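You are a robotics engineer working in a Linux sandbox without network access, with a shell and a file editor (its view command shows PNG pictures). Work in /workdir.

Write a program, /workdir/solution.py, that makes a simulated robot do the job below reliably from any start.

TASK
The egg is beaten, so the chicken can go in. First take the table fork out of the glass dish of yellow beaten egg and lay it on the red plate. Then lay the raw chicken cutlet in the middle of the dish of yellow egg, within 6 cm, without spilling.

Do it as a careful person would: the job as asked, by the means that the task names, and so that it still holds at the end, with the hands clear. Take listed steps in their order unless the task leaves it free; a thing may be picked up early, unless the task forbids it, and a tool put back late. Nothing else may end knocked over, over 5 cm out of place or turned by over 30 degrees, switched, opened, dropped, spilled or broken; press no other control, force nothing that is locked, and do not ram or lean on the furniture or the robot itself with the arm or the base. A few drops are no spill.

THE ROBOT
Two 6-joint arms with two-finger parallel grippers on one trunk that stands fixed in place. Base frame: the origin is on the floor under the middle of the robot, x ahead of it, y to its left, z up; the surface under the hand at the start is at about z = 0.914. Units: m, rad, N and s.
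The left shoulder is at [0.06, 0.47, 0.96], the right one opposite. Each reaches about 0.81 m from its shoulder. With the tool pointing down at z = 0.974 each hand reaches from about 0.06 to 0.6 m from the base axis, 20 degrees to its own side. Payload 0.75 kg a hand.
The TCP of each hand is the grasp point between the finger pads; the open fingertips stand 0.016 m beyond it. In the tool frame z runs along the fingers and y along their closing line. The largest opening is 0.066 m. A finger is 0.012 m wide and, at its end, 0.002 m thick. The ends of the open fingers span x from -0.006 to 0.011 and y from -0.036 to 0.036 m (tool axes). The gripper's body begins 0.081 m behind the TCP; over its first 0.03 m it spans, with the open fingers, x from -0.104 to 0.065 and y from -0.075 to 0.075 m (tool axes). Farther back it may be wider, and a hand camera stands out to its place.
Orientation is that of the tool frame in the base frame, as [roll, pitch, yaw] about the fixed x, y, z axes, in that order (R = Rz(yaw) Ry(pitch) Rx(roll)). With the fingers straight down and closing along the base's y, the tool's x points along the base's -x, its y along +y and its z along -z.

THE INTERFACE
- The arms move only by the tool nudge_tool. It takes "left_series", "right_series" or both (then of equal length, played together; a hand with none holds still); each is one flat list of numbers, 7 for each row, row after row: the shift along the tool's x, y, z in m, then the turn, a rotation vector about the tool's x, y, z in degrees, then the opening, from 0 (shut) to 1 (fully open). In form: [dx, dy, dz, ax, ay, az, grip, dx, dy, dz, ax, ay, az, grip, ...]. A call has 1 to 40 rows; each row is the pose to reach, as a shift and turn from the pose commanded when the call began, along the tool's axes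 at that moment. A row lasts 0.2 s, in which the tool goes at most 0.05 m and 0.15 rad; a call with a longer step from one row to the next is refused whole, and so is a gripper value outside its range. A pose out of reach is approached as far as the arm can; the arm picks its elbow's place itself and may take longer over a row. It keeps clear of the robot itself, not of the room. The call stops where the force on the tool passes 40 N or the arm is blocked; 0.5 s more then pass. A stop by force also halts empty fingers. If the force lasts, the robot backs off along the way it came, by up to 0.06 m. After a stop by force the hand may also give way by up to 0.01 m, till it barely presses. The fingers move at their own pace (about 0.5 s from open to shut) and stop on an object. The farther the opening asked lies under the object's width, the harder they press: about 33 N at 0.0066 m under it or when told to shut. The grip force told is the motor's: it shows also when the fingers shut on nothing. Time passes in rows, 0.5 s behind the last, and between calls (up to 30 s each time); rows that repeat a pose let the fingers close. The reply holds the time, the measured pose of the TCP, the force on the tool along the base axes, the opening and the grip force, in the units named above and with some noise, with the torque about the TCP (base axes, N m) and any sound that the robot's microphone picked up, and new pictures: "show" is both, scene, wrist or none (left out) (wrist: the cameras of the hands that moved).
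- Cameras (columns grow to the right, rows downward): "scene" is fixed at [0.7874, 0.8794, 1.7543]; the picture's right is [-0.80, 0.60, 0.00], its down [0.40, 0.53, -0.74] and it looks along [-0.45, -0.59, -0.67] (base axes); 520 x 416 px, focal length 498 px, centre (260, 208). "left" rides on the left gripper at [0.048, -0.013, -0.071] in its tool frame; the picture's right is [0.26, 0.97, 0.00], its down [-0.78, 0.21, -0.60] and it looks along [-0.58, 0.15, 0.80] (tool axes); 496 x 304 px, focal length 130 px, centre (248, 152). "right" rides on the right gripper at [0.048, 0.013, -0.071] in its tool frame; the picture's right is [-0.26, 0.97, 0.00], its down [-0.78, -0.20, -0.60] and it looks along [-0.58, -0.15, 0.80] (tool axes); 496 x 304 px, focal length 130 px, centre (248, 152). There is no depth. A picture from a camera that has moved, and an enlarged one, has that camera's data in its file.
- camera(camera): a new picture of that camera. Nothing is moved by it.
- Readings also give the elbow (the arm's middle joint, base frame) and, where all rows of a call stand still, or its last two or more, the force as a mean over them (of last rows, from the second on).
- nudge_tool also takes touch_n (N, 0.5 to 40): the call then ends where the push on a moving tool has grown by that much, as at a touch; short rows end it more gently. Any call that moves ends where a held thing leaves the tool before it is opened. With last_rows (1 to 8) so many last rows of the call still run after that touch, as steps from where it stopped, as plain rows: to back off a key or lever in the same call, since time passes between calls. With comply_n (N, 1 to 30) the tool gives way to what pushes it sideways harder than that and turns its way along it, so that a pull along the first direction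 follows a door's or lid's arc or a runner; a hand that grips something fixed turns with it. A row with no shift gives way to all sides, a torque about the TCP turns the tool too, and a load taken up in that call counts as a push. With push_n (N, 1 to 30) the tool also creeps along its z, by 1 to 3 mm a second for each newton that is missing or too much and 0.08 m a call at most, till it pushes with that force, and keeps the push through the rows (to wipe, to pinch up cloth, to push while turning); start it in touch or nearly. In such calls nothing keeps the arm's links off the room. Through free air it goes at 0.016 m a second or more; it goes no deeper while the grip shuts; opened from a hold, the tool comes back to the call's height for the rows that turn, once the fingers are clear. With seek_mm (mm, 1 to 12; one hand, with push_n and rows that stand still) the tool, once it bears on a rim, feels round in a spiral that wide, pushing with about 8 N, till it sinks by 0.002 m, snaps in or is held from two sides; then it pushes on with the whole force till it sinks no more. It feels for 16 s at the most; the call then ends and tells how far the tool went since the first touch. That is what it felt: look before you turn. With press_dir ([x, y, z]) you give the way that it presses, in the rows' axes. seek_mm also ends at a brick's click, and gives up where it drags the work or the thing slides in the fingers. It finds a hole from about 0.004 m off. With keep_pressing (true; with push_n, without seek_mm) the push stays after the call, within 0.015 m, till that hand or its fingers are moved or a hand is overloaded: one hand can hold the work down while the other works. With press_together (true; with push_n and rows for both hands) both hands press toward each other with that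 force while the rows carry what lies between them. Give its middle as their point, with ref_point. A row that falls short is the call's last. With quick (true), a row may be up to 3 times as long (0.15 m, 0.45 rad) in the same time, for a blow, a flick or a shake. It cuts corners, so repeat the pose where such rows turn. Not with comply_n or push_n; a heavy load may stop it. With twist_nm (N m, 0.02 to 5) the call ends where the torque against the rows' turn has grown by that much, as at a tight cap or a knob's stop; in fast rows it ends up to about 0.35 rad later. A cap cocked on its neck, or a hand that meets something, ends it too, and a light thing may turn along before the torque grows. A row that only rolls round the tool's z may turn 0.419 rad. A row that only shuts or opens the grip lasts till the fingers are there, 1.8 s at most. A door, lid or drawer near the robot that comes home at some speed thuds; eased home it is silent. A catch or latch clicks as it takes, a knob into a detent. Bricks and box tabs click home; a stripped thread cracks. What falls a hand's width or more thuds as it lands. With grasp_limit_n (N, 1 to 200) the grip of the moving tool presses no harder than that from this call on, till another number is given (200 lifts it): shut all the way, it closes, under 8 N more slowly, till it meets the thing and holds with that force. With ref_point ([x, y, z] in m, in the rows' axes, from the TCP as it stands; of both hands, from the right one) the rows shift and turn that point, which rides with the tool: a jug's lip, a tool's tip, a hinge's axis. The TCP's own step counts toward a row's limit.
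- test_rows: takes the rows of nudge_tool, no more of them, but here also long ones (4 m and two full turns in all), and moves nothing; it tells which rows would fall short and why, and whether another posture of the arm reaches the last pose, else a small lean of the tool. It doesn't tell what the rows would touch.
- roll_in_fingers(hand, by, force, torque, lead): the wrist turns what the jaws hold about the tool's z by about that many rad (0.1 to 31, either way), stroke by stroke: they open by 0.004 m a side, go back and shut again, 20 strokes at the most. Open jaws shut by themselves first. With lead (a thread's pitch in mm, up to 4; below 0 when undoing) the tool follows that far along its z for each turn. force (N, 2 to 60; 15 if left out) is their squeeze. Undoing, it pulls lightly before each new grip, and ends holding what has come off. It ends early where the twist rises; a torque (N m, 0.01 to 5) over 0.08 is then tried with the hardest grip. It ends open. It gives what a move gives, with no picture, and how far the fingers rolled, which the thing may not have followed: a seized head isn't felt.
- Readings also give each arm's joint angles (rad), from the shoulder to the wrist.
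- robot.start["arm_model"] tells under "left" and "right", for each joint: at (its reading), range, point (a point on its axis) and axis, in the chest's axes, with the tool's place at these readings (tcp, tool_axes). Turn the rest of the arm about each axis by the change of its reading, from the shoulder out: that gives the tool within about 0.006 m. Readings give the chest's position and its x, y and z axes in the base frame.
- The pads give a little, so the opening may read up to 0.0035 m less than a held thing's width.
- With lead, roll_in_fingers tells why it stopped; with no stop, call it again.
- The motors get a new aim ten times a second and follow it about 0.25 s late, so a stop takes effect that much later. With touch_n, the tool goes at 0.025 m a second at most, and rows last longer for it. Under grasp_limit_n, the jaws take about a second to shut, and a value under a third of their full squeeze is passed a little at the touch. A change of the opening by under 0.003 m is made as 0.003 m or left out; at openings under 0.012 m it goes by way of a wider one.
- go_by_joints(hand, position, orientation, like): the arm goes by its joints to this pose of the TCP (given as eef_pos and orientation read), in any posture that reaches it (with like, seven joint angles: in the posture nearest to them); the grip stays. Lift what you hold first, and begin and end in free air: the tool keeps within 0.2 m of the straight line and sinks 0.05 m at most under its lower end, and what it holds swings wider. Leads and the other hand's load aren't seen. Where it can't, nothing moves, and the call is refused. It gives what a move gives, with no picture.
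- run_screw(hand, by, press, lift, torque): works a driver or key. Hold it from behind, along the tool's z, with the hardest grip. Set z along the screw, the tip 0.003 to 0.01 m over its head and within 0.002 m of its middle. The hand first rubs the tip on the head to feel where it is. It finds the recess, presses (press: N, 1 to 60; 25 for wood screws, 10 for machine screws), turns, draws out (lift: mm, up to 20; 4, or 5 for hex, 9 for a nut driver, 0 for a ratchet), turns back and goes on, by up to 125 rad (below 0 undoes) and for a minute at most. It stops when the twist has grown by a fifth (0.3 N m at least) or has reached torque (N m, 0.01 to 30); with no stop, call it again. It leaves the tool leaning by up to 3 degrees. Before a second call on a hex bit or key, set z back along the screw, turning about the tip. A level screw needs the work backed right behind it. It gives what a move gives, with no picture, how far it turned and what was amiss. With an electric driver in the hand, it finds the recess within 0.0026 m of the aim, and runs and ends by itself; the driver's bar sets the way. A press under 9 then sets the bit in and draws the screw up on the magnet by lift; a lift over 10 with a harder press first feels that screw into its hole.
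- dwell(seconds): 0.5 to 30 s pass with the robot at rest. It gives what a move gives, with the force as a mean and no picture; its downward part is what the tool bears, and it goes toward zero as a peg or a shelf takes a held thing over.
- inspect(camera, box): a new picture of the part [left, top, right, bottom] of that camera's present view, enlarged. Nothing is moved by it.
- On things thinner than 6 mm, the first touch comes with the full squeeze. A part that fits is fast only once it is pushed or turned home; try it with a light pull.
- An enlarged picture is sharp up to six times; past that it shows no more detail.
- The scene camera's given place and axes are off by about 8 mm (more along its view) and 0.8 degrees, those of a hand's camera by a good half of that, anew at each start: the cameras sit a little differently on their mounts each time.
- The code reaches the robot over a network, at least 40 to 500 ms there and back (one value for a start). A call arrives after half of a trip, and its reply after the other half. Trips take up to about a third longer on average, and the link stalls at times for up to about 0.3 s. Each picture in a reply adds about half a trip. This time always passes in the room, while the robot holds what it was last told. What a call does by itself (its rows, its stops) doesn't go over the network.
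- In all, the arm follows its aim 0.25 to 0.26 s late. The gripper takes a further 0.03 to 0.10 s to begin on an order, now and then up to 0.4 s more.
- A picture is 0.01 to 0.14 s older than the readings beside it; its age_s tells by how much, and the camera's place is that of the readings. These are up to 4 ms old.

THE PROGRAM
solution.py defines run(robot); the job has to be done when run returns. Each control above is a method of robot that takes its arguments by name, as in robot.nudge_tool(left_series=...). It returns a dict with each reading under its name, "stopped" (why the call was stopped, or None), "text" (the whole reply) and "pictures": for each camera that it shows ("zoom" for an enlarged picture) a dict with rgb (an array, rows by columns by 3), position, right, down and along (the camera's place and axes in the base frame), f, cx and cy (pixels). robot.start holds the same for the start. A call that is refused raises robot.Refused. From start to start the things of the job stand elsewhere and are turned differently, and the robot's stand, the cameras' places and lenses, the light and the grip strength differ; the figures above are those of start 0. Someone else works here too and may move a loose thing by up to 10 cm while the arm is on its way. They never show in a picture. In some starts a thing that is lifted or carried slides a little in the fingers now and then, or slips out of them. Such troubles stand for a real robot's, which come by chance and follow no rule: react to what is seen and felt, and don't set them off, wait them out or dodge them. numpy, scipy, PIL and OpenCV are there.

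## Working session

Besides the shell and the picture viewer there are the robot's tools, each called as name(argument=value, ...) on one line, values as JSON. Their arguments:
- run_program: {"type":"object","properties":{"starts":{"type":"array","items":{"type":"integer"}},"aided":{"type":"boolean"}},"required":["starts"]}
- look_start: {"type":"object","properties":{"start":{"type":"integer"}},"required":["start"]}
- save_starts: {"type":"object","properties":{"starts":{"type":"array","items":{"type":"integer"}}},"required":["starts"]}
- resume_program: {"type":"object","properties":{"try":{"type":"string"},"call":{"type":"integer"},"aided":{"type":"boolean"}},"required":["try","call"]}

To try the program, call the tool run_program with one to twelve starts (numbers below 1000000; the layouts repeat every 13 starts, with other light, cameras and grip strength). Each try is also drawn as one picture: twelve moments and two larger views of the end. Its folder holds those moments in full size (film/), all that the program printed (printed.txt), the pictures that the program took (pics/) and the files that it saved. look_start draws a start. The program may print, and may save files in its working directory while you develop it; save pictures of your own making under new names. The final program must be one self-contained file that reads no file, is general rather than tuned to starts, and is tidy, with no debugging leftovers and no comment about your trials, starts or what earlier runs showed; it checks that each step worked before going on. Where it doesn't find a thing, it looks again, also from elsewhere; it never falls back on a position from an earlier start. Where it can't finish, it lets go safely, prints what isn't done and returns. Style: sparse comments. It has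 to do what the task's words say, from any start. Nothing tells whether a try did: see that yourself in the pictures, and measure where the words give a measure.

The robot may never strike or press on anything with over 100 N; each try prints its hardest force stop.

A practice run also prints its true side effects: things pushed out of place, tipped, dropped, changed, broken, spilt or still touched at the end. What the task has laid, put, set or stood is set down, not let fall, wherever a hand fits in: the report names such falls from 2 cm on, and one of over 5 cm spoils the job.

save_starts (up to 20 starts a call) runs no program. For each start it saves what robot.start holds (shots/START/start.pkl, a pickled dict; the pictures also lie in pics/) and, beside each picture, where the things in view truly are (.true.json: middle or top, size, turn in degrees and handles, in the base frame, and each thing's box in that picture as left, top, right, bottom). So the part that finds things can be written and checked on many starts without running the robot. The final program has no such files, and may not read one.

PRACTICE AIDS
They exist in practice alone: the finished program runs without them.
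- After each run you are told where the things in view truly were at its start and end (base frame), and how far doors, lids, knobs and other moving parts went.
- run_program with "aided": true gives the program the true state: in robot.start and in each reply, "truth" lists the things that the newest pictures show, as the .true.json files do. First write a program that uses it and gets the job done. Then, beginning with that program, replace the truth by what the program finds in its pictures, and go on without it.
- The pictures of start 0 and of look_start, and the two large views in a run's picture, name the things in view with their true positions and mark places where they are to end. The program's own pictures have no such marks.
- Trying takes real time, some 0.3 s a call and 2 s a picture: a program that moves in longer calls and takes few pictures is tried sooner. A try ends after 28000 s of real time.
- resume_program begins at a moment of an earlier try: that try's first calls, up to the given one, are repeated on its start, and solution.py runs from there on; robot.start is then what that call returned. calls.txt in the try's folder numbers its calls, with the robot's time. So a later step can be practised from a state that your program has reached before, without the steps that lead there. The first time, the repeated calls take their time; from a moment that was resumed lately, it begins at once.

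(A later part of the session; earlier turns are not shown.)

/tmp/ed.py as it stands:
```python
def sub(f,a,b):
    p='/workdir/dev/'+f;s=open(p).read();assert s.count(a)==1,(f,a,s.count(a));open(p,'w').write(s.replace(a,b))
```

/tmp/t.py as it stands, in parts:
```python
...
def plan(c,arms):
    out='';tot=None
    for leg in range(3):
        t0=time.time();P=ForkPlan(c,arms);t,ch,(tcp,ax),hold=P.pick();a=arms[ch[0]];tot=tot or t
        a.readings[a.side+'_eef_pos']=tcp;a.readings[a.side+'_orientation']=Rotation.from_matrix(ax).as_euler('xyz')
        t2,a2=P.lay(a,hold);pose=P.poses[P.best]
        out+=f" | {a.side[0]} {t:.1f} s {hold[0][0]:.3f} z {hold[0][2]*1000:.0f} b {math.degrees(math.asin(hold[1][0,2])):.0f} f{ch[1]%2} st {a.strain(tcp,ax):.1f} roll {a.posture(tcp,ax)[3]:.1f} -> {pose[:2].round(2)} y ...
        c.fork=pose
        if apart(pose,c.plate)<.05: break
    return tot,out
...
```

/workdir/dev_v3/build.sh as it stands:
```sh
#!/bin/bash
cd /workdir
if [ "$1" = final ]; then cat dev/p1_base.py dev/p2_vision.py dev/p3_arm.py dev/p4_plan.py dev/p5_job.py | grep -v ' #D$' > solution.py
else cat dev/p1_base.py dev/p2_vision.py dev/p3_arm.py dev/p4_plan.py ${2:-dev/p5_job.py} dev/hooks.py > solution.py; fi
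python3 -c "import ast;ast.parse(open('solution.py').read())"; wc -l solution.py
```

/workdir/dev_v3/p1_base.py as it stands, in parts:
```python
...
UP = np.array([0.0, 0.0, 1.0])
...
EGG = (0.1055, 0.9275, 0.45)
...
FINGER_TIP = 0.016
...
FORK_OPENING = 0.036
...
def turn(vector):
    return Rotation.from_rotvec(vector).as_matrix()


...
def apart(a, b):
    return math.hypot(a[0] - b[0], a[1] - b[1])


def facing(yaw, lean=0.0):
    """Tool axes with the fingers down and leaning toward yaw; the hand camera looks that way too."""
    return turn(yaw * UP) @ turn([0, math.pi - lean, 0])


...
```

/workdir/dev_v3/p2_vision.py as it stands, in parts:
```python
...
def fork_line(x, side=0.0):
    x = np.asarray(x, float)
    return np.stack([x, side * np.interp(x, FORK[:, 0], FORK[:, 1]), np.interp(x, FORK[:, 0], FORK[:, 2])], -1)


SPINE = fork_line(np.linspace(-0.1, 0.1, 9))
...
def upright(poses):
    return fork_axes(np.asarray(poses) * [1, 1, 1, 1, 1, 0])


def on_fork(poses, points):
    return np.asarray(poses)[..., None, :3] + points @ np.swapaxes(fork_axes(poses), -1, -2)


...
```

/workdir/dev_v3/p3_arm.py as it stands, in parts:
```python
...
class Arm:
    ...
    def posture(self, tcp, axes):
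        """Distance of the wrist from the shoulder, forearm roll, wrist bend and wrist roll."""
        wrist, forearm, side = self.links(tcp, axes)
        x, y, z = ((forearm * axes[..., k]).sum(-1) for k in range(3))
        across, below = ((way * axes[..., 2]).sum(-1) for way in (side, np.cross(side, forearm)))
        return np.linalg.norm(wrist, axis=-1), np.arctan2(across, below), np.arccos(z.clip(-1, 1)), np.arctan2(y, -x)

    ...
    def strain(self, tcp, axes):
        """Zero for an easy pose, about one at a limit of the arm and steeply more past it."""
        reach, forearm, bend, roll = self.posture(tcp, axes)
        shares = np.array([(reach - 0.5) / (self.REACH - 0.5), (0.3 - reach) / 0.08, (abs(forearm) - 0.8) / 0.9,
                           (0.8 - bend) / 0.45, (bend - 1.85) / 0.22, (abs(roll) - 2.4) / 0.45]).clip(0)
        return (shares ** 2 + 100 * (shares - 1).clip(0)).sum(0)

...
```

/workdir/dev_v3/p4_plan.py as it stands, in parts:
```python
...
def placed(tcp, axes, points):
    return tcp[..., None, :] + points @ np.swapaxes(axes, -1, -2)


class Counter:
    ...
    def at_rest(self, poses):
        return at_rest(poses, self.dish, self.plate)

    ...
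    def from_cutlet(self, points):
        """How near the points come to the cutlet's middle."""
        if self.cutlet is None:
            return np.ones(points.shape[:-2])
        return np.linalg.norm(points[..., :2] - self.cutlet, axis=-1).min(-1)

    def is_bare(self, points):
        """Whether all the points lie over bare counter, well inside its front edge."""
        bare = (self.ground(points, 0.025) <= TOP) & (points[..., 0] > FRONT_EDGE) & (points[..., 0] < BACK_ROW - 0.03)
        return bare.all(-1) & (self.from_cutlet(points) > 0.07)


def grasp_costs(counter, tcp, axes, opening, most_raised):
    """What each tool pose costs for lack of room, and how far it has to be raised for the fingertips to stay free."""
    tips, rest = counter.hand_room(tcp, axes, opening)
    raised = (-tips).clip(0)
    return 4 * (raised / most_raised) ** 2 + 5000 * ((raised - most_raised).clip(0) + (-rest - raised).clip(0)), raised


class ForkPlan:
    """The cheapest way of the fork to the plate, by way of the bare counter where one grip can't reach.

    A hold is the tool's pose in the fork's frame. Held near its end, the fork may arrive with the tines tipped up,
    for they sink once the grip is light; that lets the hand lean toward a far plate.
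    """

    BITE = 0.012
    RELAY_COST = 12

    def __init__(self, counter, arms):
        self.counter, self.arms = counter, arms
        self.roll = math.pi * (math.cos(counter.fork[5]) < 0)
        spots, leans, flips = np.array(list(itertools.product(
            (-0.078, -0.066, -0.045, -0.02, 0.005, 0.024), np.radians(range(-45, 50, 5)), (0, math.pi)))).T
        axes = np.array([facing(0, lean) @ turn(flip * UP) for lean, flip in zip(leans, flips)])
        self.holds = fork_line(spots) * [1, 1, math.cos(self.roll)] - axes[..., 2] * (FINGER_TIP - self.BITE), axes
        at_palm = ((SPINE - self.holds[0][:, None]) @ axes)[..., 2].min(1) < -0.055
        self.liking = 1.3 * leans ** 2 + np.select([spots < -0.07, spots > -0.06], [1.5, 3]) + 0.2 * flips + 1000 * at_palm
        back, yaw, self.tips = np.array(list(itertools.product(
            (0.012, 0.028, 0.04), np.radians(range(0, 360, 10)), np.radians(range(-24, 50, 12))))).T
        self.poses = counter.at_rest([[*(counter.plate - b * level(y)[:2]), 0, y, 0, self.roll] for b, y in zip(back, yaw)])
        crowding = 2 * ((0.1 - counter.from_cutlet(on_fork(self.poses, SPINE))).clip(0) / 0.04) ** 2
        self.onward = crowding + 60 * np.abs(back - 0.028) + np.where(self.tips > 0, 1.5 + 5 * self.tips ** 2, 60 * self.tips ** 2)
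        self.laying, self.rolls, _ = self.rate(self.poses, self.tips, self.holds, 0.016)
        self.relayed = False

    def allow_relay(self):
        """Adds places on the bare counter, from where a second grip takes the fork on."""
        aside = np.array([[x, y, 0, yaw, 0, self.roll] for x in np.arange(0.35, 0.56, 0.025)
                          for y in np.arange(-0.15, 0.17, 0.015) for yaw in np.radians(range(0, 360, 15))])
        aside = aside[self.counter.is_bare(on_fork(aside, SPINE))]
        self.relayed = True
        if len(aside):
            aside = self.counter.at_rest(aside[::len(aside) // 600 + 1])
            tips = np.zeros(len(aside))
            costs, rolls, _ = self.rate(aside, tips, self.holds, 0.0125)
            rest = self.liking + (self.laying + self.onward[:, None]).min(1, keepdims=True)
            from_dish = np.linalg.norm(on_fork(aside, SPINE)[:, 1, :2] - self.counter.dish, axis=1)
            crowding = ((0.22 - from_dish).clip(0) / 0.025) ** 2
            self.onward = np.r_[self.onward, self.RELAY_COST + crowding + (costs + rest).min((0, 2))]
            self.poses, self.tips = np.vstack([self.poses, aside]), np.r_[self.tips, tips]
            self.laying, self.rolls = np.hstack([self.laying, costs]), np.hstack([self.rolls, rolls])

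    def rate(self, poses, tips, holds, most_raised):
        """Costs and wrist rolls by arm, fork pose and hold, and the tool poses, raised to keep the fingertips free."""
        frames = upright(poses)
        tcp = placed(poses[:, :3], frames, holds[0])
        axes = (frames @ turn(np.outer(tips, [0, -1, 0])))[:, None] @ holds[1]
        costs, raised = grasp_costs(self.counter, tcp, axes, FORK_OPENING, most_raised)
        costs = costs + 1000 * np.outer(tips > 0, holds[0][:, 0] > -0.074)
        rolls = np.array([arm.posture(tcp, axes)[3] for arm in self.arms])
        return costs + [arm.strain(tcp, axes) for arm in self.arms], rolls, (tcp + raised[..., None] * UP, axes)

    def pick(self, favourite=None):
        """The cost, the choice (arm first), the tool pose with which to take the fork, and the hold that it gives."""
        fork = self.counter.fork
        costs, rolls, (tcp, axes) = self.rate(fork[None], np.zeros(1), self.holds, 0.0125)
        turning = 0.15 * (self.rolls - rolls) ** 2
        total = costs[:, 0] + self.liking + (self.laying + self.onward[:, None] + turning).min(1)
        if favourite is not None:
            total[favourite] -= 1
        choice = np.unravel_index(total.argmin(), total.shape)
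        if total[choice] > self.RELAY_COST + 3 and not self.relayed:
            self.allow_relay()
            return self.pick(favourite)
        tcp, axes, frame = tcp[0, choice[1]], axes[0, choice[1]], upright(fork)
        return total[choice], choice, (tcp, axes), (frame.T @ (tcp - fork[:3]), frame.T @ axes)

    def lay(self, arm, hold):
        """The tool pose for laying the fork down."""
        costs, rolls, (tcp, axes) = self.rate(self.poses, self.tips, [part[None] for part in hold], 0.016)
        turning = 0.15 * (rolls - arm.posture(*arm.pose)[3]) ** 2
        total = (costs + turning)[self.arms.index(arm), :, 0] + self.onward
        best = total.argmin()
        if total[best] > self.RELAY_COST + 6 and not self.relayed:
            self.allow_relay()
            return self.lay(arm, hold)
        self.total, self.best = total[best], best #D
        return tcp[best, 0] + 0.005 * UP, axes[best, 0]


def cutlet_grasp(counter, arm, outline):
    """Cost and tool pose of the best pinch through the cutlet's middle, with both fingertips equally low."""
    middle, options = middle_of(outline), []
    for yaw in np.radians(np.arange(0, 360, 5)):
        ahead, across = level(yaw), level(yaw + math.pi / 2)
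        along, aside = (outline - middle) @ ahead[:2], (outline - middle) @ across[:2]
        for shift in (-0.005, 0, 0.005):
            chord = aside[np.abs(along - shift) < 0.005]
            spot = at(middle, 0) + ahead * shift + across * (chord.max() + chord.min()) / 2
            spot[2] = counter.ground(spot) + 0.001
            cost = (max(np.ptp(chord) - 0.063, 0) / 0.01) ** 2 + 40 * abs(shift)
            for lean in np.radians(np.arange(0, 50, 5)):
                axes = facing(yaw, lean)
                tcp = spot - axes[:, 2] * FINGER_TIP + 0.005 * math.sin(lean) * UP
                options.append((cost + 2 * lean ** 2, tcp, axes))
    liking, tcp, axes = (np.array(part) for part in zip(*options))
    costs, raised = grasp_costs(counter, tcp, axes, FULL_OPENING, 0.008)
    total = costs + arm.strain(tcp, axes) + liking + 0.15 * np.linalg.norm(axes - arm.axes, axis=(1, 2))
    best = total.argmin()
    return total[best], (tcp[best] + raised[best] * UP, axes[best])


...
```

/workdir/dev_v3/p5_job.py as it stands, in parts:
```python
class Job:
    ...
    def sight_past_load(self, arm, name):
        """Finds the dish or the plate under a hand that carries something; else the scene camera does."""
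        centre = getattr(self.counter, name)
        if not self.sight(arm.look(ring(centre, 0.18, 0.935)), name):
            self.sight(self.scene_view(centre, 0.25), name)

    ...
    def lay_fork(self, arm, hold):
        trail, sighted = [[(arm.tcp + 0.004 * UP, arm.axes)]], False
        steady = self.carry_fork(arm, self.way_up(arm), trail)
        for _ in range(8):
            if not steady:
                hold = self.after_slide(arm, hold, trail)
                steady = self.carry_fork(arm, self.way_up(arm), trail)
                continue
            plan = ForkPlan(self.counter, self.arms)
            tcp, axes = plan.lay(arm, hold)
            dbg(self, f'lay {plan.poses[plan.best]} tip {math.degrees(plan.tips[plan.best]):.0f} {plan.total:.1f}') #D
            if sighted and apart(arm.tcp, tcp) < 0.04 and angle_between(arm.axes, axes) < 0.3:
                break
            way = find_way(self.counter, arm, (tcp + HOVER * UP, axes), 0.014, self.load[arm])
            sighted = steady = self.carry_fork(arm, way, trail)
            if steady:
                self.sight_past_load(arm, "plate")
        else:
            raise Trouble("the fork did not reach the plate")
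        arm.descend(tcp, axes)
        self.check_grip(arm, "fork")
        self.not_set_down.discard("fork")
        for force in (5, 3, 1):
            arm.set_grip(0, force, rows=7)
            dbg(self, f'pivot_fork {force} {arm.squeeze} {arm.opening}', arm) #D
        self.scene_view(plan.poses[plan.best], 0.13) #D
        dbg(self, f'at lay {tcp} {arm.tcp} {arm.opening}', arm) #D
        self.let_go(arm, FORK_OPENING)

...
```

```bash
cd /workdir; export OMP_NUM_THREADS=1 OPENBLAS_NUM_THREADS=1; python3 - <<'E'
exec(open('/tmp/ed.py').read())
p='/workdir/dev/p4_plan.py';s=open(p).read()
a=s.index('class ForkPlan:');b=s.index('def cutlet_grasp')
new='''class ForkPlan:
    """The cheapest way of the fork to the plate, with a change of grip on the way where one grip can't reach.

    A hold is the tool's pose in the fork's frame.
    """

    BITE = 0.012
    IN_DISH_COST, ON_COUNTER_COST = 5, 14

    def __init__(self, counter, arms):
        self.counter, self.arms = counter, arms
        self.roll = math.pi * (math.cos(counter.fork[5]) < 0)
        spots, leans, flips = np.array(list(itertools.product(
            (-0.078, -0.066, -0.045, -0.02, 0.005, 0.024), np.radians(range(-45, 50, 5)), (0, math.pi)))).T
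        axes = np.array([facing(0, lean) @ turn(flip * UP) for lean, flip in zip(leans, flips)])
        self.holds = fork_line(spots) * [1, 1, math.cos(self.roll)] - axes[..., 2] * (FINGER_TIP - self.BITE), axes
        at_palm = ((SPINE - self.holds[0][:, None]) @ axes)[..., 2].min(1) < -0.055
        self.liking = 1.3 * leans ** 2 + np.select([spots < -0.07, spots > -0.06], [1.5, 3]) + 0.2 * flips + 1000 * at_palm
        back, yaw, self.dips = np.array(list(itertools.product(
            (0.012, 0.028, 0.04), np.radians(range(0, 360, 10)), np.radians([0, 12, 24])))).T
        self.poses = self.lying(counter.plate, back, yaw)
        crowding = 2 * ((0.1 - counter.from_cutlet(on_fork(self.poses, SPINE))).clip(0) / 0.04) ** 2
        self.onward = crowding + 60 * np.abs(back - 0.028) + 60 * self.dips ** 2
        self.laying, self.rolls, _ = self.rate(self.poses, self.dips, self.holds, 0.016)
        self.rest = self.liking + (self.laying + self.onward[:, None]).min(1, keepdims=True)
        self.relays = [(self.IN_DISH_COST, self.places_in_dish), (self.ON_COUNTER_COST, self.places_on_counter)]

    def lying(self, centre, back, yaws):
        """Resting poses with the fork's middle that far short of the centre."""
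        poses = np.zeros((len(yaws), 6))
        poses[:, :2] = centre - (back * np.array([np.cos(yaws), np.sin(yaws)])).T
        poses[:, 3], poses[:, 5] = yaws, self.roll
        return self.counter.at_rest(poses)

    def places_in_dish(self):
        return self.lying(self.counter.dish, 0.092, np.radians(range(0, 360, 10))), 0

    def places_on_counter(self):
        spots = np.array(list(itertools.product(np.arange(0.35, 0.56, 0.025), np.arange(-0.15, 0.17, 0.015),
                                                np.radians(range(0, 360, 15)))))
        poses = self.lying(spots[:, :2], 0, spots[:, 2])
        poses = poses[self.counter.is_bare(on_fork(poses, SPINE))]
        poses = poses[::len(poses) // 600 + 1]
        from_dish = np.linalg.norm(on_fork(poses, SPINE)[:, 1, :2] - self.counter.dish, axis=1)
        return poses, ((0.22 - from_dish).clip(0) / 0.025) ** 2

    def widen(self, cost):
        """Adds the next kind of place for a change of grip, if that may be cheaper than the cost."""
        if not self.relays or cost < self.relays[0][0] + 2:
            return False
        price, places = self.relays.pop(0)
        poses, crowding = places()
        dips = np.zeros(len(poses))
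        costs, rolls, _ = self.rate(poses, dips, self.holds, 0.0125)
        self.onward = np.r_[self.onward, price + crowding + (costs + self.rest).min((0, 2))]
        self.poses, self.dips = np.vstack([self.poses, poses]), np.r_[self.dips, dips]
        self.laying, self.rolls = np.hstack([self.laying, costs]), np.hstack([self.rolls, rolls])
        return True

    def rate(self, poses, dips, holds, most_raised):
        """Costs and wrist rolls by arm, fork pose and hold, and the tool poses, raised to keep the fingertips free.

        With a dip the tines touch first.
        """
        frames = upright(poses)
        tcp = placed(poses[:, :3], frames, holds[0])
        axes = (frames @ turn(np.outer(dips, [0, 1, 0])))[:, None] @ holds[1]
        costs, raised = grasp_costs(self.counter, tcp, axes, FORK_OPENING, most_raised)
        rolls = np.array([arm.posture(tcp, axes)[3] for arm in self.arms])
        return costs + [arm.strain(tcp, axes) for arm in self.arms], rolls, (tcp + raised[..., None] * UP, axes)

    def pick(self, favourite=None):
        """The cost, the choice (arm first), the tool pose with which to take the fork, and the hold that it gives."""
        fork = self.counter.fork
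        costs, rolls, (tcp, axes) = self.rate(fork[None], np.zeros(1), self.holds, 0.0125)
        turning = 0.15 * (self.rolls - rolls) ** 2
        total = costs[:, 0] + self.liking + (self.laying + self.onward[:, None] + turning).min(1)
        if favourite is not None:
            total[favourite] -= 1
        choice = np.unravel_index(total.argmin(), total.shape)
        if self.widen(total[choice]):
            return self.pick(favourite)
        tcp, axes, frame = tcp[0, choice[1]], axes[0, choice[1]], upright(fork)
        return total[choice], choice, (tcp, axes), (frame.T @ (tcp - fork[:3]), frame.T @ axes)

    def lay(self, arm, hold):
        """The tool pose for laying the fork down."""
        costs, rolls, (tcp, axes) = self.rate(self.poses, self.dips, [part[None] for part in hold], 0.016)
        turning = 0.15 * (rolls - arm.posture(*arm.pose)[3]) ** 2
        total = (costs + turning)[self.arms.index(arm), :, 0] + self.onward
        best = total.argmin()
        if self.widen(total[best]):
            return self.lay(arm, hold)
        self.total, self.best = total[best], best #D
        return tcp[best, 0] + 0.005 * UP, axes[best, 0]


'''
open(p,'w').write(s[:a]+new+s[b:])
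sub('p5_job.py',"tip {math.degrees(plan.tips[plan.best]):.0f}","dip {math.degrees(plan.dips[plan.best]):.0f}")
t=open('/tmp/t.py').read().replace('P.tips','P.dips');open('/tmp/t.py','w').write(t)
E
python3 /tmp/t.py
```

```text
0  | l 8.2 s -0.065 z -1 b -15 f0 st 0.1 roll 2.5 -> [0.44 0.32] yaw 220 off 0.497 tip 0 lean 35 st 0.0 cut 0.32 0.6s | l 3.4 s -0.069 z -2 b 45 f0 st 0.2 roll 2.3 -> [ 0.48 -0.13] yaw 290 off 0.040 tip 0 lean 41 st 0.7 cut 0.09 0.4s
1  | l 1.1 s -0.068 z -1 b 25 f0 st 0.0 roll 1.6 -> [0.49 0.04] yaw 290 off 0.040 tip 0 lean 21 st 0.0 cut 0.13 0.4s
2  | l 3.1 s -0.067 z -1 b 20 f1 st 0.0 roll 0.0 -> [0.49 0.01] yaw 280 off 0.040 tip 0 lean 16 st 0.7 cut 0.12 0.4s
3  | l 5.6 s 0.002 z 2 b 35 f0 st 0.0 roll 0.8 -> [ 0.49 -0.02] yaw 310 off 0.040 tip 0 lean 31 st 1.5 cut 0.08 0.5s
4  | l 2.6 s -0.069 z -2 b 45 f0 st 0.0 roll -1.1 -> [ 0.5  -0.12] yaw 310 off 0.040 tip 0 lean 41 st 0.7 cut 0.09 0.4s
5  | l 8.1 s -0.065 z -1 b -20 f0 st 0.1 roll 2.5 -> [0.37 0.36] yaw 320 off 0.459 tip 0 lean 40 st 0.0 cut 0.30 0.4s | l 2.1 s -0.069 z -2 b 45 f0 st 0.0 roll 0.8 -> [ 0.52 -0.03] yaw 280 off 0.040 tip 0 lean 41 st 0.3 cut 0.10 0.4s
6  | l 2.3 s -0.069 z -1 b 40 f0 st 0.2 roll 0.2 -> [ 0.47 -0.06] yaw 280 off 0.040 tip 0 lean 36 st 0.3 cut 0.10 0.5s
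7  | l 1.6 s -0.068 z -1 b 25 f0 st 0.0 roll -1.7 -> [0.51 0.02] yaw 310 off 0.040 tip 0 lean 21 st 0.2 cut 0.11 0.4s
9  | l 3.6 s -0.069 z -2 b 45 f0 st 0.0 roll -2.1 -> [ 0.48 -0.13] yaw 290 off 0.040 tip 0 lean 41 st 0.8 cut 0.09 0.4s
10  | l 7.5 s -0.065 z -0 b -10 f0 st 0.0 roll 2.0 -> [0.37 0.38] yaw 320 off 0.494 tip 0 lean 30 st 0.0 cut 0.32 0.4s | l 2.1 s -0.069 z -2 b 45 f0 st 0.0 roll 0.9 -> [ 0.54 -0.04] yaw 290 off 0.040 tip 0 lean 41 st 0.3 cut 0.11 0.5s
11  | l 8.3 s -0.065 z -1 b -15 f0 st 0.0 roll 2.2 -> [0.34 0.28] yaw 320 off 0.469 tip 0 lean 35 st 0.0 cut 0.27 0.4s | l 2.5 s -0.069 z -2 b 45 f0 st 0.1 roll 0.2 -> [ 0.49 -0.12] yaw 290 off 0.040 tip 0 lean 41 st 0.8 cut 0.10 0.4s
12  | l 2.2 s -0.068 z -1 b 25 f0 st 0.0 roll 2.0 -> [ 0.5  -0.03] yaw 290 off 0.040 tip 0 lean 21 st 0.9 cut 0.11 0.4s
```

View /workdir/start0/pics/000_scene.png

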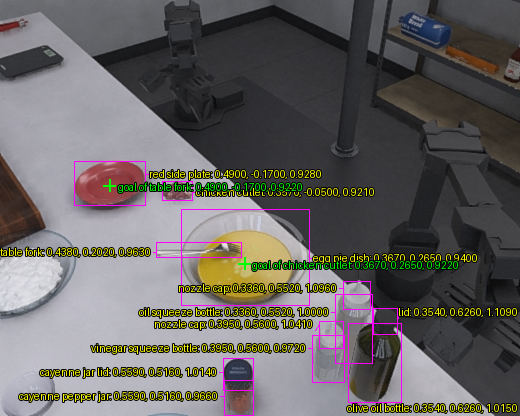

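```bash
cd /workdir; grep -h "] plan\|shut" runs/026_start107/dbg.txt; cat shots/0/pics/000_scene.true.json | head -c 2500; ls runs/026_start104; cat runs/026_start104/printed.txt
```

```text
[9 18s] plan 0 1.7 hold [-0.0674  0.     -0.0007] beta 20 flip 0
[11 26s] plan 0 0.7 hold [-0.0674  0.     -0.0007] beta 20 flip 0
[16 35s] shut 0.0122
{"time_s": 0.0, "things": [{"name": "table fork", "centre": [0.438, 0.202, 0.963], "size": [0.202, 0.025, 0.017], "yaw": 165.0, "tilt": 21, "foot_top_z": [0.919, 1.006], "box": [156, 242, 241, 257]}, {"name": "red side plate", "centre": [0.49, -0.17, 0.928], "size": [0.18, 0.18, 0.029], "yaw": -107.0, "tilt": 0, "foot_top_z": [0.914, 0.943], "box": [74, 161, 145, 205]}, {"name": "chicken cutlet", "centre": [0.357, -0.05, 0.921], "corners": [[0.378, -0.085, 0.919], [0.392, -0.041, 0.92], [0.341, -0.017, 0.919], [0.34, -0.083, 0.921]], "top_z": 0.932, "box": [162, 181, 192, 200]}, {"name": "egg pie dish", "centre": [0.367, 0.265, 0.94], "size": [0.276, 0.276, 0.052], "yaw": -161.0, "tilt": 0, "foot_top_z": [0.914, 0.966], "box": [181, 209, 309, 305]}, {"name": "lid", "centre": [0.354, 0.626, 1.109], "size": [0.034, 0.034, 0.022], "yaw": -90.0, "tilt": 0, "foot_top_z": [1.098, 1.12], "box": [373, 308, 397, 334]}, {"name": "olive oil bottle", "centre": [0.354, 0.626, 1.015], "size": [0.072, 0.072, 0.203], "yaw": -90.0, "tilt": 0, "foot_top_z": [0.914, 1.117], "box": [348, 323, 401, 402]}, {"name": "nozzle cap", "centre": [0.336, 0.552, 1.096], "size": [0.045, 0.044, 0.046], "yaw": -80.0, "tilt": 0, "foot_top_z": [1.073, 1.119], "box": [343, 281, 370, 309]}, {"name": "nozzle cap", "centre": [0.395, 0.56, 1.041], "size": [0.04, 0.039, 0.046], "yaw": -80.0, "tilt": 0, "foot_top_z": [1.018, 1.064], "box": [319, 321, 343, 348]}, {"name": "oil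 squeeze bottle", "centre": [0.336, 0.552, 1.0], "size": [0.058, 0.058, 0.172], "yaw": -80.0, "tilt": 0, "foot_top_z": [0.914, 1.085], "box": [335, 294, 372, 363]}, {"name": "vinegar squeeze bottle", "centre": [0.395, 0.56, 0.972], "size": [0.05, 0.05, 0.116], "yaw": -80.0, "tilt": 0, "foot_top_z": [0.914, 1.03], "box": [312, 335, 344, 382]}, {"name": "cayenne jar lid", "centre": [0.559, 0.516, 1.014], "size": [0.048, 0.048, 0.018], "yaw": -38.0, "tilt": 0, "foot_top_z": [1.005, 1.022], "box": [223, 358, 253, 390]}, {"name": "cayenne pepper jar", "centre": [0.559, 0.516, 0.966], "size": [0.047, 0.047, 0.105], "yaw": -38.0, "tilt": 0, "foot_top_z": [0.914, 1.019], "box": [224, 380, 253, 415]}]}calls.txt
dbg.txt
film
film.png
log.pkl
pics
printed.txt
solution.py
```

```bash
cd /workdir; export OMP_NUM_THREADS=1 OPENBLAS_NUM_THREADS=1; python3 - <<'E'
import pickle,glob,numpy as np,math
for r in sorted(glob.glob('runs/026_start*')):
    L=pickle.load(open(r+'/log.pkl','rb'))
    d=[a for n,k,a,_ in L if k=='dbg']
    lay=[x['text'] for x in d if x['text'].startswith('lay')][-1]
    v=[float(t) for t in lay[lay.index('[')+1:lay.index(']')].split()]
    pl=[x['plate'] for x in d if x['text'].startswith('lay')][-1]
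    e=d[-1];u=np.array([math.cos(v[3]),math.sin(v[3])]);w=np.array([-u[1],u[0]])
    hold=[x['text'] for x in d if x['text'].startswith('plan')][-1]
    print(r[-3:],'planned',round(np.linalg.norm(v[:2]-pl),3),'end along %.3f across %.3f'%((e['plate']-e['fork'][:2])@u,(e['plate']-e['fork'][:2])@w),hold[10:])
E
```

```text
100 planned 0.04 end along 0.045 across 0.002  hold [-0.0688  0.     -0.0016] beta 45 flip 0
101 planned 0.028 end along 0.031 across 0.003  hold [-0.0787 -0.     -0.0007] beta 10 flip 0
102 planned 0.028 end along 0.035 across 0.000  hold [-0.0777 -0.     -0.0007] beta -5 flip 0
103 planned 0.04 end along 0.033 across 0.005  hold [-0.0677  0.     -0.0008] beta 25 flip 0
104 planned 0.028 end along 0.051 across 0.005  hold [-0.0787  0.     -0.0007] beta 10 flip 0
105 planned 0.04 end along 0.047 across -0.001  hold [-0.0677  0.     -0.0008] beta 25 flip 0
106 planned 0.04 end along 0.049 across 0.007  hold [-0.0674 -0.      0.0082] beta 20 flip 1
107 planned 0.04 end along 0.043 across -0.001  hold [-0.0674  0.     -0.0007] beta 20 flip 0
108 planned 0.04 end along 0.046 across -0.000  hold [-0.0688  0.     -0.0016] beta 45 flip 0
109 planned 0.028 end along 0.032 across 0.012  hold [-0.0777 -0.     -0.0007] beta -5 flip 0
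110 planned 0.04 end along 0.049 across 0.005  hold [-0.0686 -0.     -0.0014] beta 40 flip 0
111 planned 0.04 end along 0.050 across -0.002  hold [-0.0677 -0.     -0.0008] beta 25 flip 0
```

```bash
cd /workdir; export OMP_NUM_THREADS=1 OPENBLAS_NUM_THREADS=1; python3 - <<'E'
exec(open('/tmp/ed.py').read())
sub('p4_plan.py',"(-0.078, -0.066, -0.045","(-0.076, -0.066, -0.045")
sub('p4_plan.py',"self.liking = 1.3 * leans ** 2 + np.select([spots < -0.07, spots > -0.06], [1.5, 3]) + 0.2 * flips + 1000 * at_palm",
 "self.liking = 1.3 * leans ** 2 + 5 * (spots > -0.06) + 0.2 * flips + 1000 * at_palm")
sub('p4_plan.py',"(0.012, 0.028, 0.04)","(0.012, 0.03, 0.04)")
sub('p4_plan.py',"60 * np.abs(back - 0.028)","60 * np.abs(back - 0.03)")
sub('p4_plan.py',"""        self.total, self.best = total[best], best #D
        return tcp[best, 0] + 0.005 * UP, axes[best, 0]""","""        self.total, self.best = total[best], best #D
        return self.poses[best], (tcp[best, 0] + 0.005 * UP, axes[best, 0])""")
sub('p4_plan.py','"""The tool pose for laying the fork down."""','"""The pose in which to lay the fork down, and the tool\'s pose for it."""')
sub('p5_job.py',"            tcp, axes = plan.lay(arm, hold)\n","            place, (tcp, axes) = plan.lay(arm, hold)\n")
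sub('p5_job.py','''                self.sight_past_load(arm, "plate")
''','''                self.sight_past_load(arm, "dish" if apart(place, self.counter.dish) < EGG[0] else "plate")
''')
t=open('/tmp/t.py').read().replace('t2,a2=P.lay(a,hold)','_,(t2,a2)=P.lay(a,hold)');open('/tmp/t.py','w').write(t)
E
python3 /tmp/t.py; dev/build.sh
```

```text
0  | l 7.4 s -0.065 z -1 b -15 f0 st 0.1 roll 2.5 -> [0.44 0.32] yaw 220 off 0.497 tip 0 lean 35 st 0.0 cut 0.32 0.6s | l 2.6 s -0.079 z -2 b 40 f0 st 0.2 roll 2.3 -> [ 0.48 -0.14] yaw 290 off 0.030 tip 0 lean 38 st 1.0 cut 0.09 0.4s
1  | l 0.4 s -0.077 z -1 b 20 f0 st 0.0 roll 1.6 -> [0.49 0.03] yaw 290 off 0.030 tip 0 lean 18 st 0.1 cut 0.14 0.4s
2  | l 2.5 s -0.077 z -1 b 15 f1 st 0.0 roll 0.0 -> [0.49 0.  ] yaw 280 off 0.030 tip 0 lean 13 st 0.9 cut 0.12 0.4s
3  | l 6.1 s -0.067 z -1 b 15 f0 st 0.0 roll 0.7 -> [ 0.49 -0.02] yaw 310 off 0.040 tip 0 lean 11 st 7.4 cut 0.08 0.5s
4  | l 1.7 s -0.079 z -2 b 45 f0 st 0.0 roll -1.1 -> [ 0.51 -0.13] yaw 310 off 0.030 tip 0 lean 43 st 0.6 cut 0.10 0.4s
5  | l 7.3 s -0.065 z -1 b -20 f0 st 0.1 roll 2.5 -> [0.37 0.36] yaw 320 off 0.459 tip 0 lean 40 st 0.0 cut 0.30 0.4s | l 1.2 s -0.079 z -2 b 40 f0 st 0.0 roll 0.7 -> [ 0.51 -0.05] yaw 290 off 0.030 tip 0 lean 38 st 0.2 cut 0.08 0.4s
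6  | l 1.3 s -0.079 z -2 b 40 f0 st 0.2 roll 0.2 -> [ 0.47 -0.07] yaw 280 off 0.030 tip 0 lean 38 st 0.2 cut 0.10 0.5s
7  | l 0.9 s -0.077 z -1 b 20 f0 st 0.0 roll -1.6 -> [0.52 0.02] yaw 310 off 0.030 tip 0 lean 18 st 0.3 cut 0.11 0.4s
9  | l 2.7 s -0.079 z -2 b 45 f0 st 0.0 roll -2.1 -> [ 0.49 -0.14] yaw 290 off 0.030 tip 0 lean 43 st 0.7 cut 0.09 0.4s
10  | l 6.6 s -0.065 z -0 b -10 f0 st 0.0 roll 2.0 -> [0.37 0.38] yaw 320 off 0.494 tip 0 lean 30 st 0.0 cut 0.32 0.4s | l 1.1 s -0.079 z -2 b 40 f0 st 0.0 roll 0.8 -> [ 0.54 -0.05] yaw 300 off 0.030 tip 0 lean 38 st 0.3 cut 0.09 0.4s
11  | l 7.5 s -0.065 z -1 b -15 f0 st 0.0 roll 2.2 -> [0.33 0.26] yaw 330 off 0.460 tip 0 lean 35 st 0.0 cut 0.27 0.4s | l 1.7 s -0.079 z -2 b 45 f0 st 0.1 roll -0.3 -> [ 0.49 -0.13] yaw 290 off 0.030 tip 0 lean 43 st 0.7 cut 0.10 0.4s
12  | l 1.6 s -0.077 z -1 b 20 f0 st 0.0 roll 1.9 -> [ 0.5  -0.04] yaw 300 off 0.030 tip 0 lean 18 st 1.0 cut 0.09 0.4s
1359 solution.py
```

run_program(starts=[117,122,127,128,120,130,135,141], aided=true)

```text
start 117: the program ran to its end; ended at 183 s after 98 calls; force stops 0; side effects: none; picture: runs/027_start117/film.png
truly, at the start (base frame, m): table fork middle [0.438, 0.202, 0.963], turned 165.0 degrees; red side plate middle [0.49, -0.17, 0.928], turned -107.0 degrees; chicken cutlet middle [0.357, -0.05, 0.921]; egg pie dish middle [0.367, 0.265, 0.94], turned -161.0 degrees; nozzle cap middle [0.336, 0.552, 1.096], turned -80.0 degrees; oil squeeze bottle middle [0.336, 0.552, 1.0], turned -80.0 degrees; nozzle cap middle [0.395, 0.56, 1.041], turned -80.0 degrees; vinegar squeeze bottle middle [0.395, 0.56, 0.972], turned -80.0 degrees; lid middle [0.354, 0.626, 1.109], turned -90.0 degrees; olive oil bottle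 middle [0.354, 0.626, 1.015], turned -90.0 degrees
truly, at the end (base frame, m): table fork middle [0.477, -0.141, 0.948], turned -70.0 degrees; red side plate middle [0.49, -0.17, 0.928], turned -107.0 degrees; chicken cutlet middle [0.368, 0.257, 0.926]; egg pie dish middle [0.366, 0.266, 0.94], turned -160.0 degrees; nozzle cap middle [0.336, 0.552, 1.096], turned -80.0 degrees; lid middle [0.354, 0.626, 1.109], turned -90.0 degrees; oil squeeze bottle middle [0.336, 0.552, 1.0], turned -80.0 degrees; nozzle cap middle [0.395, 0.56, 1.041], turned -80.0 degrees; olive oil bottle middle [0.354, 0.626, 1.015], turned -90.0 degrees; vinegar squeeze bottle middle [0.395, 0.56, 0.972], turned -80.0 degrees
truly, parts that move: utensil unit top drawer slides from 0 (shut) to 460 (open) mm: 0 at the start, 0 to 0 on the way, 0 at the end

start 122: the program ran to its end; ended at 184 s after 104 calls; force stops 0; side effects: none; picture: runs/027_start122/film.png
truly, at the start (base frame, m): table fork middle [0.524, 0.251, 0.963], turned 175.0 degrees; red side plate middle [0.523, -0.074, 0.928], turned -127.0 degrees; chicken cutlet middle [0.407, 0.0, 0.921]; egg pie dish middle [0.444, 0.301, 0.94], turned -151.0 degrees; nozzle cap middle [0.386, 0.602, 1.096], turned -80.0 degrees; oil squeeze bottle middle [0.386, 0.602, 1.0], turned -80.0 degrees
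truly, at the end (base frame, m): table fork middle [0.519, -0.049, 0.948], turned -83.0 degrees; red side plate middle [0.523, -0.074, 0.928], turned -127.0 degrees; chicken cutlet middle [0.444, 0.297, 0.926]; egg pie dish middle [0.444, 0.299, 0.94], turned -151.0 degrees; nozzle cap middle [0.386, 0.602, 1.096], turned -80.0 degrees; oil squeeze bottle middle [0.386, 0.602, 1.0], turned -80.0 degrees; lid middle [0.404, 0.676, 1.109], turned -90.0 degrees; olive oil bottle middle [0.404, 0.676, 1.015], turned -90.0 degrees; vinegar squeeze bottle middle [0.445, 0.61, 0.972], turned -80.0 degrees; cayenne jar lid middle [0.609, 0.566, 1.014], turned -38.0 degrees; cayenne pepper jar middle [0.609, 0.566, 0.966], turned -38.0 degrees
truly, parts that move: utensil unit top drawer slides from 0 (shut) to 460 (open) mm: 0 at the start, 0 to 0 on the way, 0 at the end

start 127: the program ran to its end; ended at 173 s after 97 calls; force stops 0; side effects: none; picture: runs/027_start127/film.png
truly, at the start (base frame, m): table fork middle [0.53, 0.344, 0.963], turned -140.0 degrees; red side plate middle [0.555, -0.075, 0.928], turned -49.0 degrees; chicken cutlet middle [0.407, 0.0, 0.921]; egg pie dish middle [0.438, 0.323, 0.94], turned -107.0 degrees; nozzle cap middle [0.386, 0.602, 1.096], turned -80.0 degrees; oil squeeze bottle middle [0.386, 0.602, 1.0], turned -80.0 degrees; nozzle cap middle [0.445, 0.61, 1.041], turned -80.0 degrees
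truly, at the end (base frame, m): table fork middle [0.544, -0.048, 0.948], turned -67.0 degrees; red side plate middle [0.555, -0.075, 0.928], turned -49.0 degrees; chicken cutlet middle [0.44, 0.32, 0.926]; egg pie dish middle [0.438, 0.323, 0.94], turned -107.0 degrees; nozzle cap middle [0.386, 0.602, 1.096], turned -80.0 degrees; oil squeeze bottle middle [0.386, 0.602, 1.0], turned -80.0 degrees; nozzle cap middle [0.445, 0.61, 1.041], turned -80.0 degrees; olive oil bottle middle [0.404, 0.676, 1.015], turned -90.0 degrees
truly, parts that move: utensil unit top drawer slides from 0 (shut) to 460 (open) mm: 0 at the start, 0 to 0 on the way, 0 at the end

start 128: the program ran to its end; ended at 233 s after 116 calls; force stops 0; side effects: none; picture: runs/027_start128/film.png
truly, at the start (base frame, m): table fork middle [0.495, 0.185, 0.963], turned -173.0 degrees; red side plate middle [0.503, -0.162, 0.928], turned 11.0 degrees; chicken cutlet middle [0.357, -0.05, 0.921]; egg pie dish middle [0.406, 0.217, 0.94], turned -139.0 degrees; lid middle [0.354, 0.626, 1.109], turned -90.0 degrees; olive oil bottle middle [0.354, 0.626, 1.015], turned -90.0 degrees; nozzle cap middle [0.336, 0.552, 1.096], turned -80.0 degrees; oil squeeze bottle middle [0.336, 0.552, 1.0], turned -80.0 degrees
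truly, at the end (base frame, m): table fork middle [0.492, -0.14, 0.949], turned -70.0 degrees; red side plate middle [0.503, -0.162, 0.928], turned 11.0 degrees; chicken cutlet middle [0.408, 0.214, 0.926]; egg pie dish middle [0.409, 0.215, 0.94], turned -138.0 degrees; nozzle cap middle [0.336, 0.552, 1.096], turned -80.0 degrees; lid middle [0.354, 0.626, 1.109], turned -90.0 degrees; oil squeeze bottle middle [0.336, 0.552, 1.0], turned -80.0 degrees; olive oil bottle middle [0.354, 0.626, 1.015], turned -90.0 degrees
truly, parts that move: utensil unit top drawer slides from 0 (shut) to 460 (open) mm: 0 at the start, 0 to 0 on the way, 0 at the end
Looking again: the left arm stopped in row 3 (left hand): the held thing left the tool; the commanded pose is now the measured one

start 120: the program ran to its end; ended at 204 s after 108 calls; force stops 0; side effects: none; picture: runs/027_start120/film.png
truly, at the start (base frame, m): table fork middle [0.39, 0.37, 0.963], turned -53.0 degrees; red side plate middle [0.511, -0.052, 0.928], turned -22.0 degrees; chicken cutlet middle [0.357, 0.0, 0.921]; egg pie dish middle [0.406, 0.277, 0.94], turned -19.0 degrees; nozzle cap middle [0.336, 0.602, 1.096], turned -80.0 degrees; nozzle cap middle [0.395, 0.61, 1.041], turned -80.0 degrees; oil squeeze bottle middle [0.336, 0.602, 1.0], turned -80.0 degrees; vinegar squeeze bottle middle [0.395, 0.61, 0.972], turned -80.0 degrees; cayenne jar lid middle [0.56, 0.566, 1.014], turned -38.0 degrees; cayenne pepper jar middle [0.56, 0.566, 0.966], turned -38.0 degrees; lid middle [0.354, 0.676, 1.109], turned -90.0 degrees; olive oil bottle middle [0.354, 0.676, 1.015], turned -90.0 degrees
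truly, at the end (base frame, m): table fork middle [0.492, -0.027, 0.935], turned -51.0 degrees; red side plate middle [0.511, -0.052, 0.928], turned -22.0 degrees; chicken cutlet middle [0.407, 0.27, 0.926]; egg pie dish middle [0.412, 0.278, 0.94], turned -26.0 degrees; nozzle cap middle [0.336, 0.602, 1.096], turned -80.0 degrees; lid middle [0.354, 0.676, 1.109], turned -90.0 degrees; oil squeeze bottle middle [0.336, 0.602, 1.0], turned -80.0 degrees; nozzle cap middle [0.395, 0.61, 1.041], turned -80.0 degrees; olive oil bottle middle [0.354, 0.676, 1.015], turned -90.0 degrees; vinegar squeeze bottle middle [0.395, 0.61, 0.972], turned -80.0 degrees; cayenne jar lid middle [0.56, 0.566, 1.014], turned -38.0 degrees; cayenne pepper jar middle [0.56, 0.566, 0.966], turned -38.0 degrees
Looking again: the fork is not between the fingers
Looking again: the left arm stopped in row 4 (left hand): the held thing left the tool; the commanded pose is now the measured one

start 130: the program ran to its end; ended at 187 s after 109 calls; force stops 0; side effects: none; picture: runs/027_start130/film.png
truly, at the start (base frame, m): table fork middle [0.438, 0.202, 0.963], turned 165.0 degrees; red side plate middle [0.49, -0.17, 0.928], turned -107.0 degrees; chicken cutlet middle [0.357, -0.05, 0.921]; egg pie dish middle [0.367, 0.265, 0.94], turned -161.0 degrees; nozzle cap middle [0.336, 0.552, 1.096], turned -80.0 degrees; oil squeeze bottle middle [0.336, 0.552, 1.0], turned -80.0 degrees; nozzle cap middle [0.395, 0.56, 1.041], turned -80.0 degrees; vinegar squeeze bottle middle [0.395, 0.56, 0.972], turned -80.0 degrees; cayenne jar lid middle [0.559, 0.516, 1.014], turned -38.0 degrees; lid middle [0.354, 0.626, 1.109], turned -90.0 degrees; cayenne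 pepper jar middle [0.559, 0.516, 0.966], turned -38.0 degrees
truly, at the end (base frame, m): table fork middle [0.478, -0.141, 0.948], turned -71.0 degrees; red side plate middle [0.49, -0.17, 0.928], turned -107.0 degrees; chicken cutlet middle [0.366, 0.257, 0.926]; egg pie dish middle [0.366, 0.265, 0.94], turned -161.0 degrees; nozzle cap middle [0.336, 0.552, 1.096], turned -80.0 degrees; lid middle [0.354, 0.626, 1.109], turned -90.0 degrees; oil squeeze bottle middle [0.336, 0.552, 1.0], turned -80.0 degrees; nozzle cap middle [0.395, 0.56, 1.041], turned -80.0 degrees; olive oil bottle middle [0.354, 0.626, 1.015], turned -90.0 degrees; vinegar squeeze bottle middle [0.395, 0.56, 0.972], turned -80.0 degrees; cayenne jar lid middle [0.559, 0.516, 1.014], turned -38.0 degrees; cayenne pepper jar middle [0.559, 0.516, 0.966], turned -38.0 degrees
truly, parts that move: utensil unit top drawer slides from 0 (shut) to 460 (open) mm: 0 at the start, 0 to 0 on the way, 0 at the end

start 135: the program ran to its end; ended at 226 s after 132 calls; force stops 0; side effects: none; picture: runs/027_start135/film.png
truly, at the start (base frame, m): table fork middle [0.524, 0.251, 0.963], turned 175.0 degrees; red side plate middle [0.523, -0.074, 0.928], turned -127.0 degrees; chicken cutlet middle [0.407, 0.0, 0.921]; egg pie dish middle [0.444, 0.301, 0.94], turned -151.0 degrees; nozzle cap middle [0.386, 0.602, 1.096], turned -80.0 degrees; oil squeeze bottle middle [0.386, 0.602, 1.0], turned -80.0 degrees; nozzle cap middle [0.445, 0.61, 1.041], turned -80.0 degrees; vinegar squeeze bottle middle [0.445, 0.61, 0.972], turned -80.0 degrees; lid middle [0.404, 0.676, 1.109], turned -90.0 degrees; cayenne jar lid middle [0.609, 0.566, 1.014], turned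 -38.0 degrees; olive oil bottle middle [0.404, 0.676, 1.015], turned -90.0 degrees; cayenne pepper jar middle [0.609, 0.566, 0.966], turned -38.0 degrees
truly, at the end (base frame, m): table fork middle [0.514, -0.046, 0.948], turned -72.0 degrees; red side plate middle [0.523, -0.074, 0.928], turned -127.0 degrees; chicken cutlet middle [0.446, 0.297, 0.926]; egg pie dish middle [0.444, 0.301, 0.94], turned -151.0 degrees; nozzle cap middle [0.386, 0.602, 1.096], turned -80.0 degrees; oil squeeze bottle middle [0.386, 0.602, 1.0], turned -80.0 degrees; lid middle [0.404, 0.676, 1.109], turned -90.0 degrees; nozzle cap middle [0.445, 0.61, 1.041], turned -80.0 degrees; olive oil bottle middle [0.404, 0.676, 1.015], turned -90.0 degrees; vinegar squeeze bottle middle [0.445, 0.61, 0.972], turned -80.0 degrees; cayenne jar lid middle [0.609, 0.566, 1.014], turned -38.0 degrees; cayenne pepper jar middle [0.609, 0.566, 0.966], turned -38.0 degrees
truly, parts that move: utensil unit top drawer slides from 0 (shut) to 460 (open) mm: 0 at the start, 0 to 0 on the way, 0 at the end
Looking again: the left arm stopped in row 3 (left hand): the held thing left the tool; the commanded pose is now the measured one

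start 141: the program ran to its end; ended at 199 s after 97 calls; force stops 0; side effects: none; picture: runs/027_start141/film.png
truly, at the start (base frame, m): table fork middle [0.495, 0.185, 0.963], turned -173.0 degrees; red side plate middle [0.503, -0.162, 0.928], turned 12.0 degrees; chicken cutlet middle [0.357, -0.05, 0.921]; egg pie dish middle [0.406, 0.217, 0.94], turned -139.0 degrees; nozzle cap middle [0.336, 0.552, 1.096], turned -80.0 degrees; oil squeeze bottle middle [0.336, 0.552, 1.0], turned -80.0 degrees; nozzle cap middle [0.395, 0.56, 1.041], turned -80.0 degrees; vinegar squeeze bottle middle [0.395, 0.56, 0.972], turned -80.0 degrees; cayenne jar lid middle [0.559, 0.516, 1.014], turned -38.0 degrees; lid middle [0.354, 0.626, 1.109], turned -90.0 degrees
truly, at the end (base frame, m): table fork middle [0.489, -0.127, 0.946], turned -70.0 degrees; red side plate middle [0.503, -0.162, 0.928], turned 12.0 degrees; chicken cutlet middle [0.404, 0.215, 0.926]; egg pie dish middle [0.406, 0.217, 0.94], turned -139.0 degrees; nozzle cap middle [0.336, 0.552, 1.096], turned -80.0 degrees; lid middle [0.354, 0.626, 1.109], turned -90.0 degrees; oil squeeze bottle middle [0.336, 0.552, 1.0], turned -80.0 degrees; nozzle cap middle [0.395, 0.56, 1.041], turned -80.0 degrees; olive oil bottle middle [0.354, 0.626, 1.015], turned -90.0 degrees; vinegar squeeze bottle middle [0.395, 0.56, 0.972], turned -80.0 degrees; cayenne jar lid middle [0.559, 0.516, 1.014], turned -38.0 degrees; cayenne pepper jar middle [0.559, 0.516, 0.966], turned -38.0 degrees
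truly, parts that move: utensil unit top drawer slides from 0 (shut) to 460 (open) mm: 0 at the start, 0 to 0 on the way, 0 at the end
```

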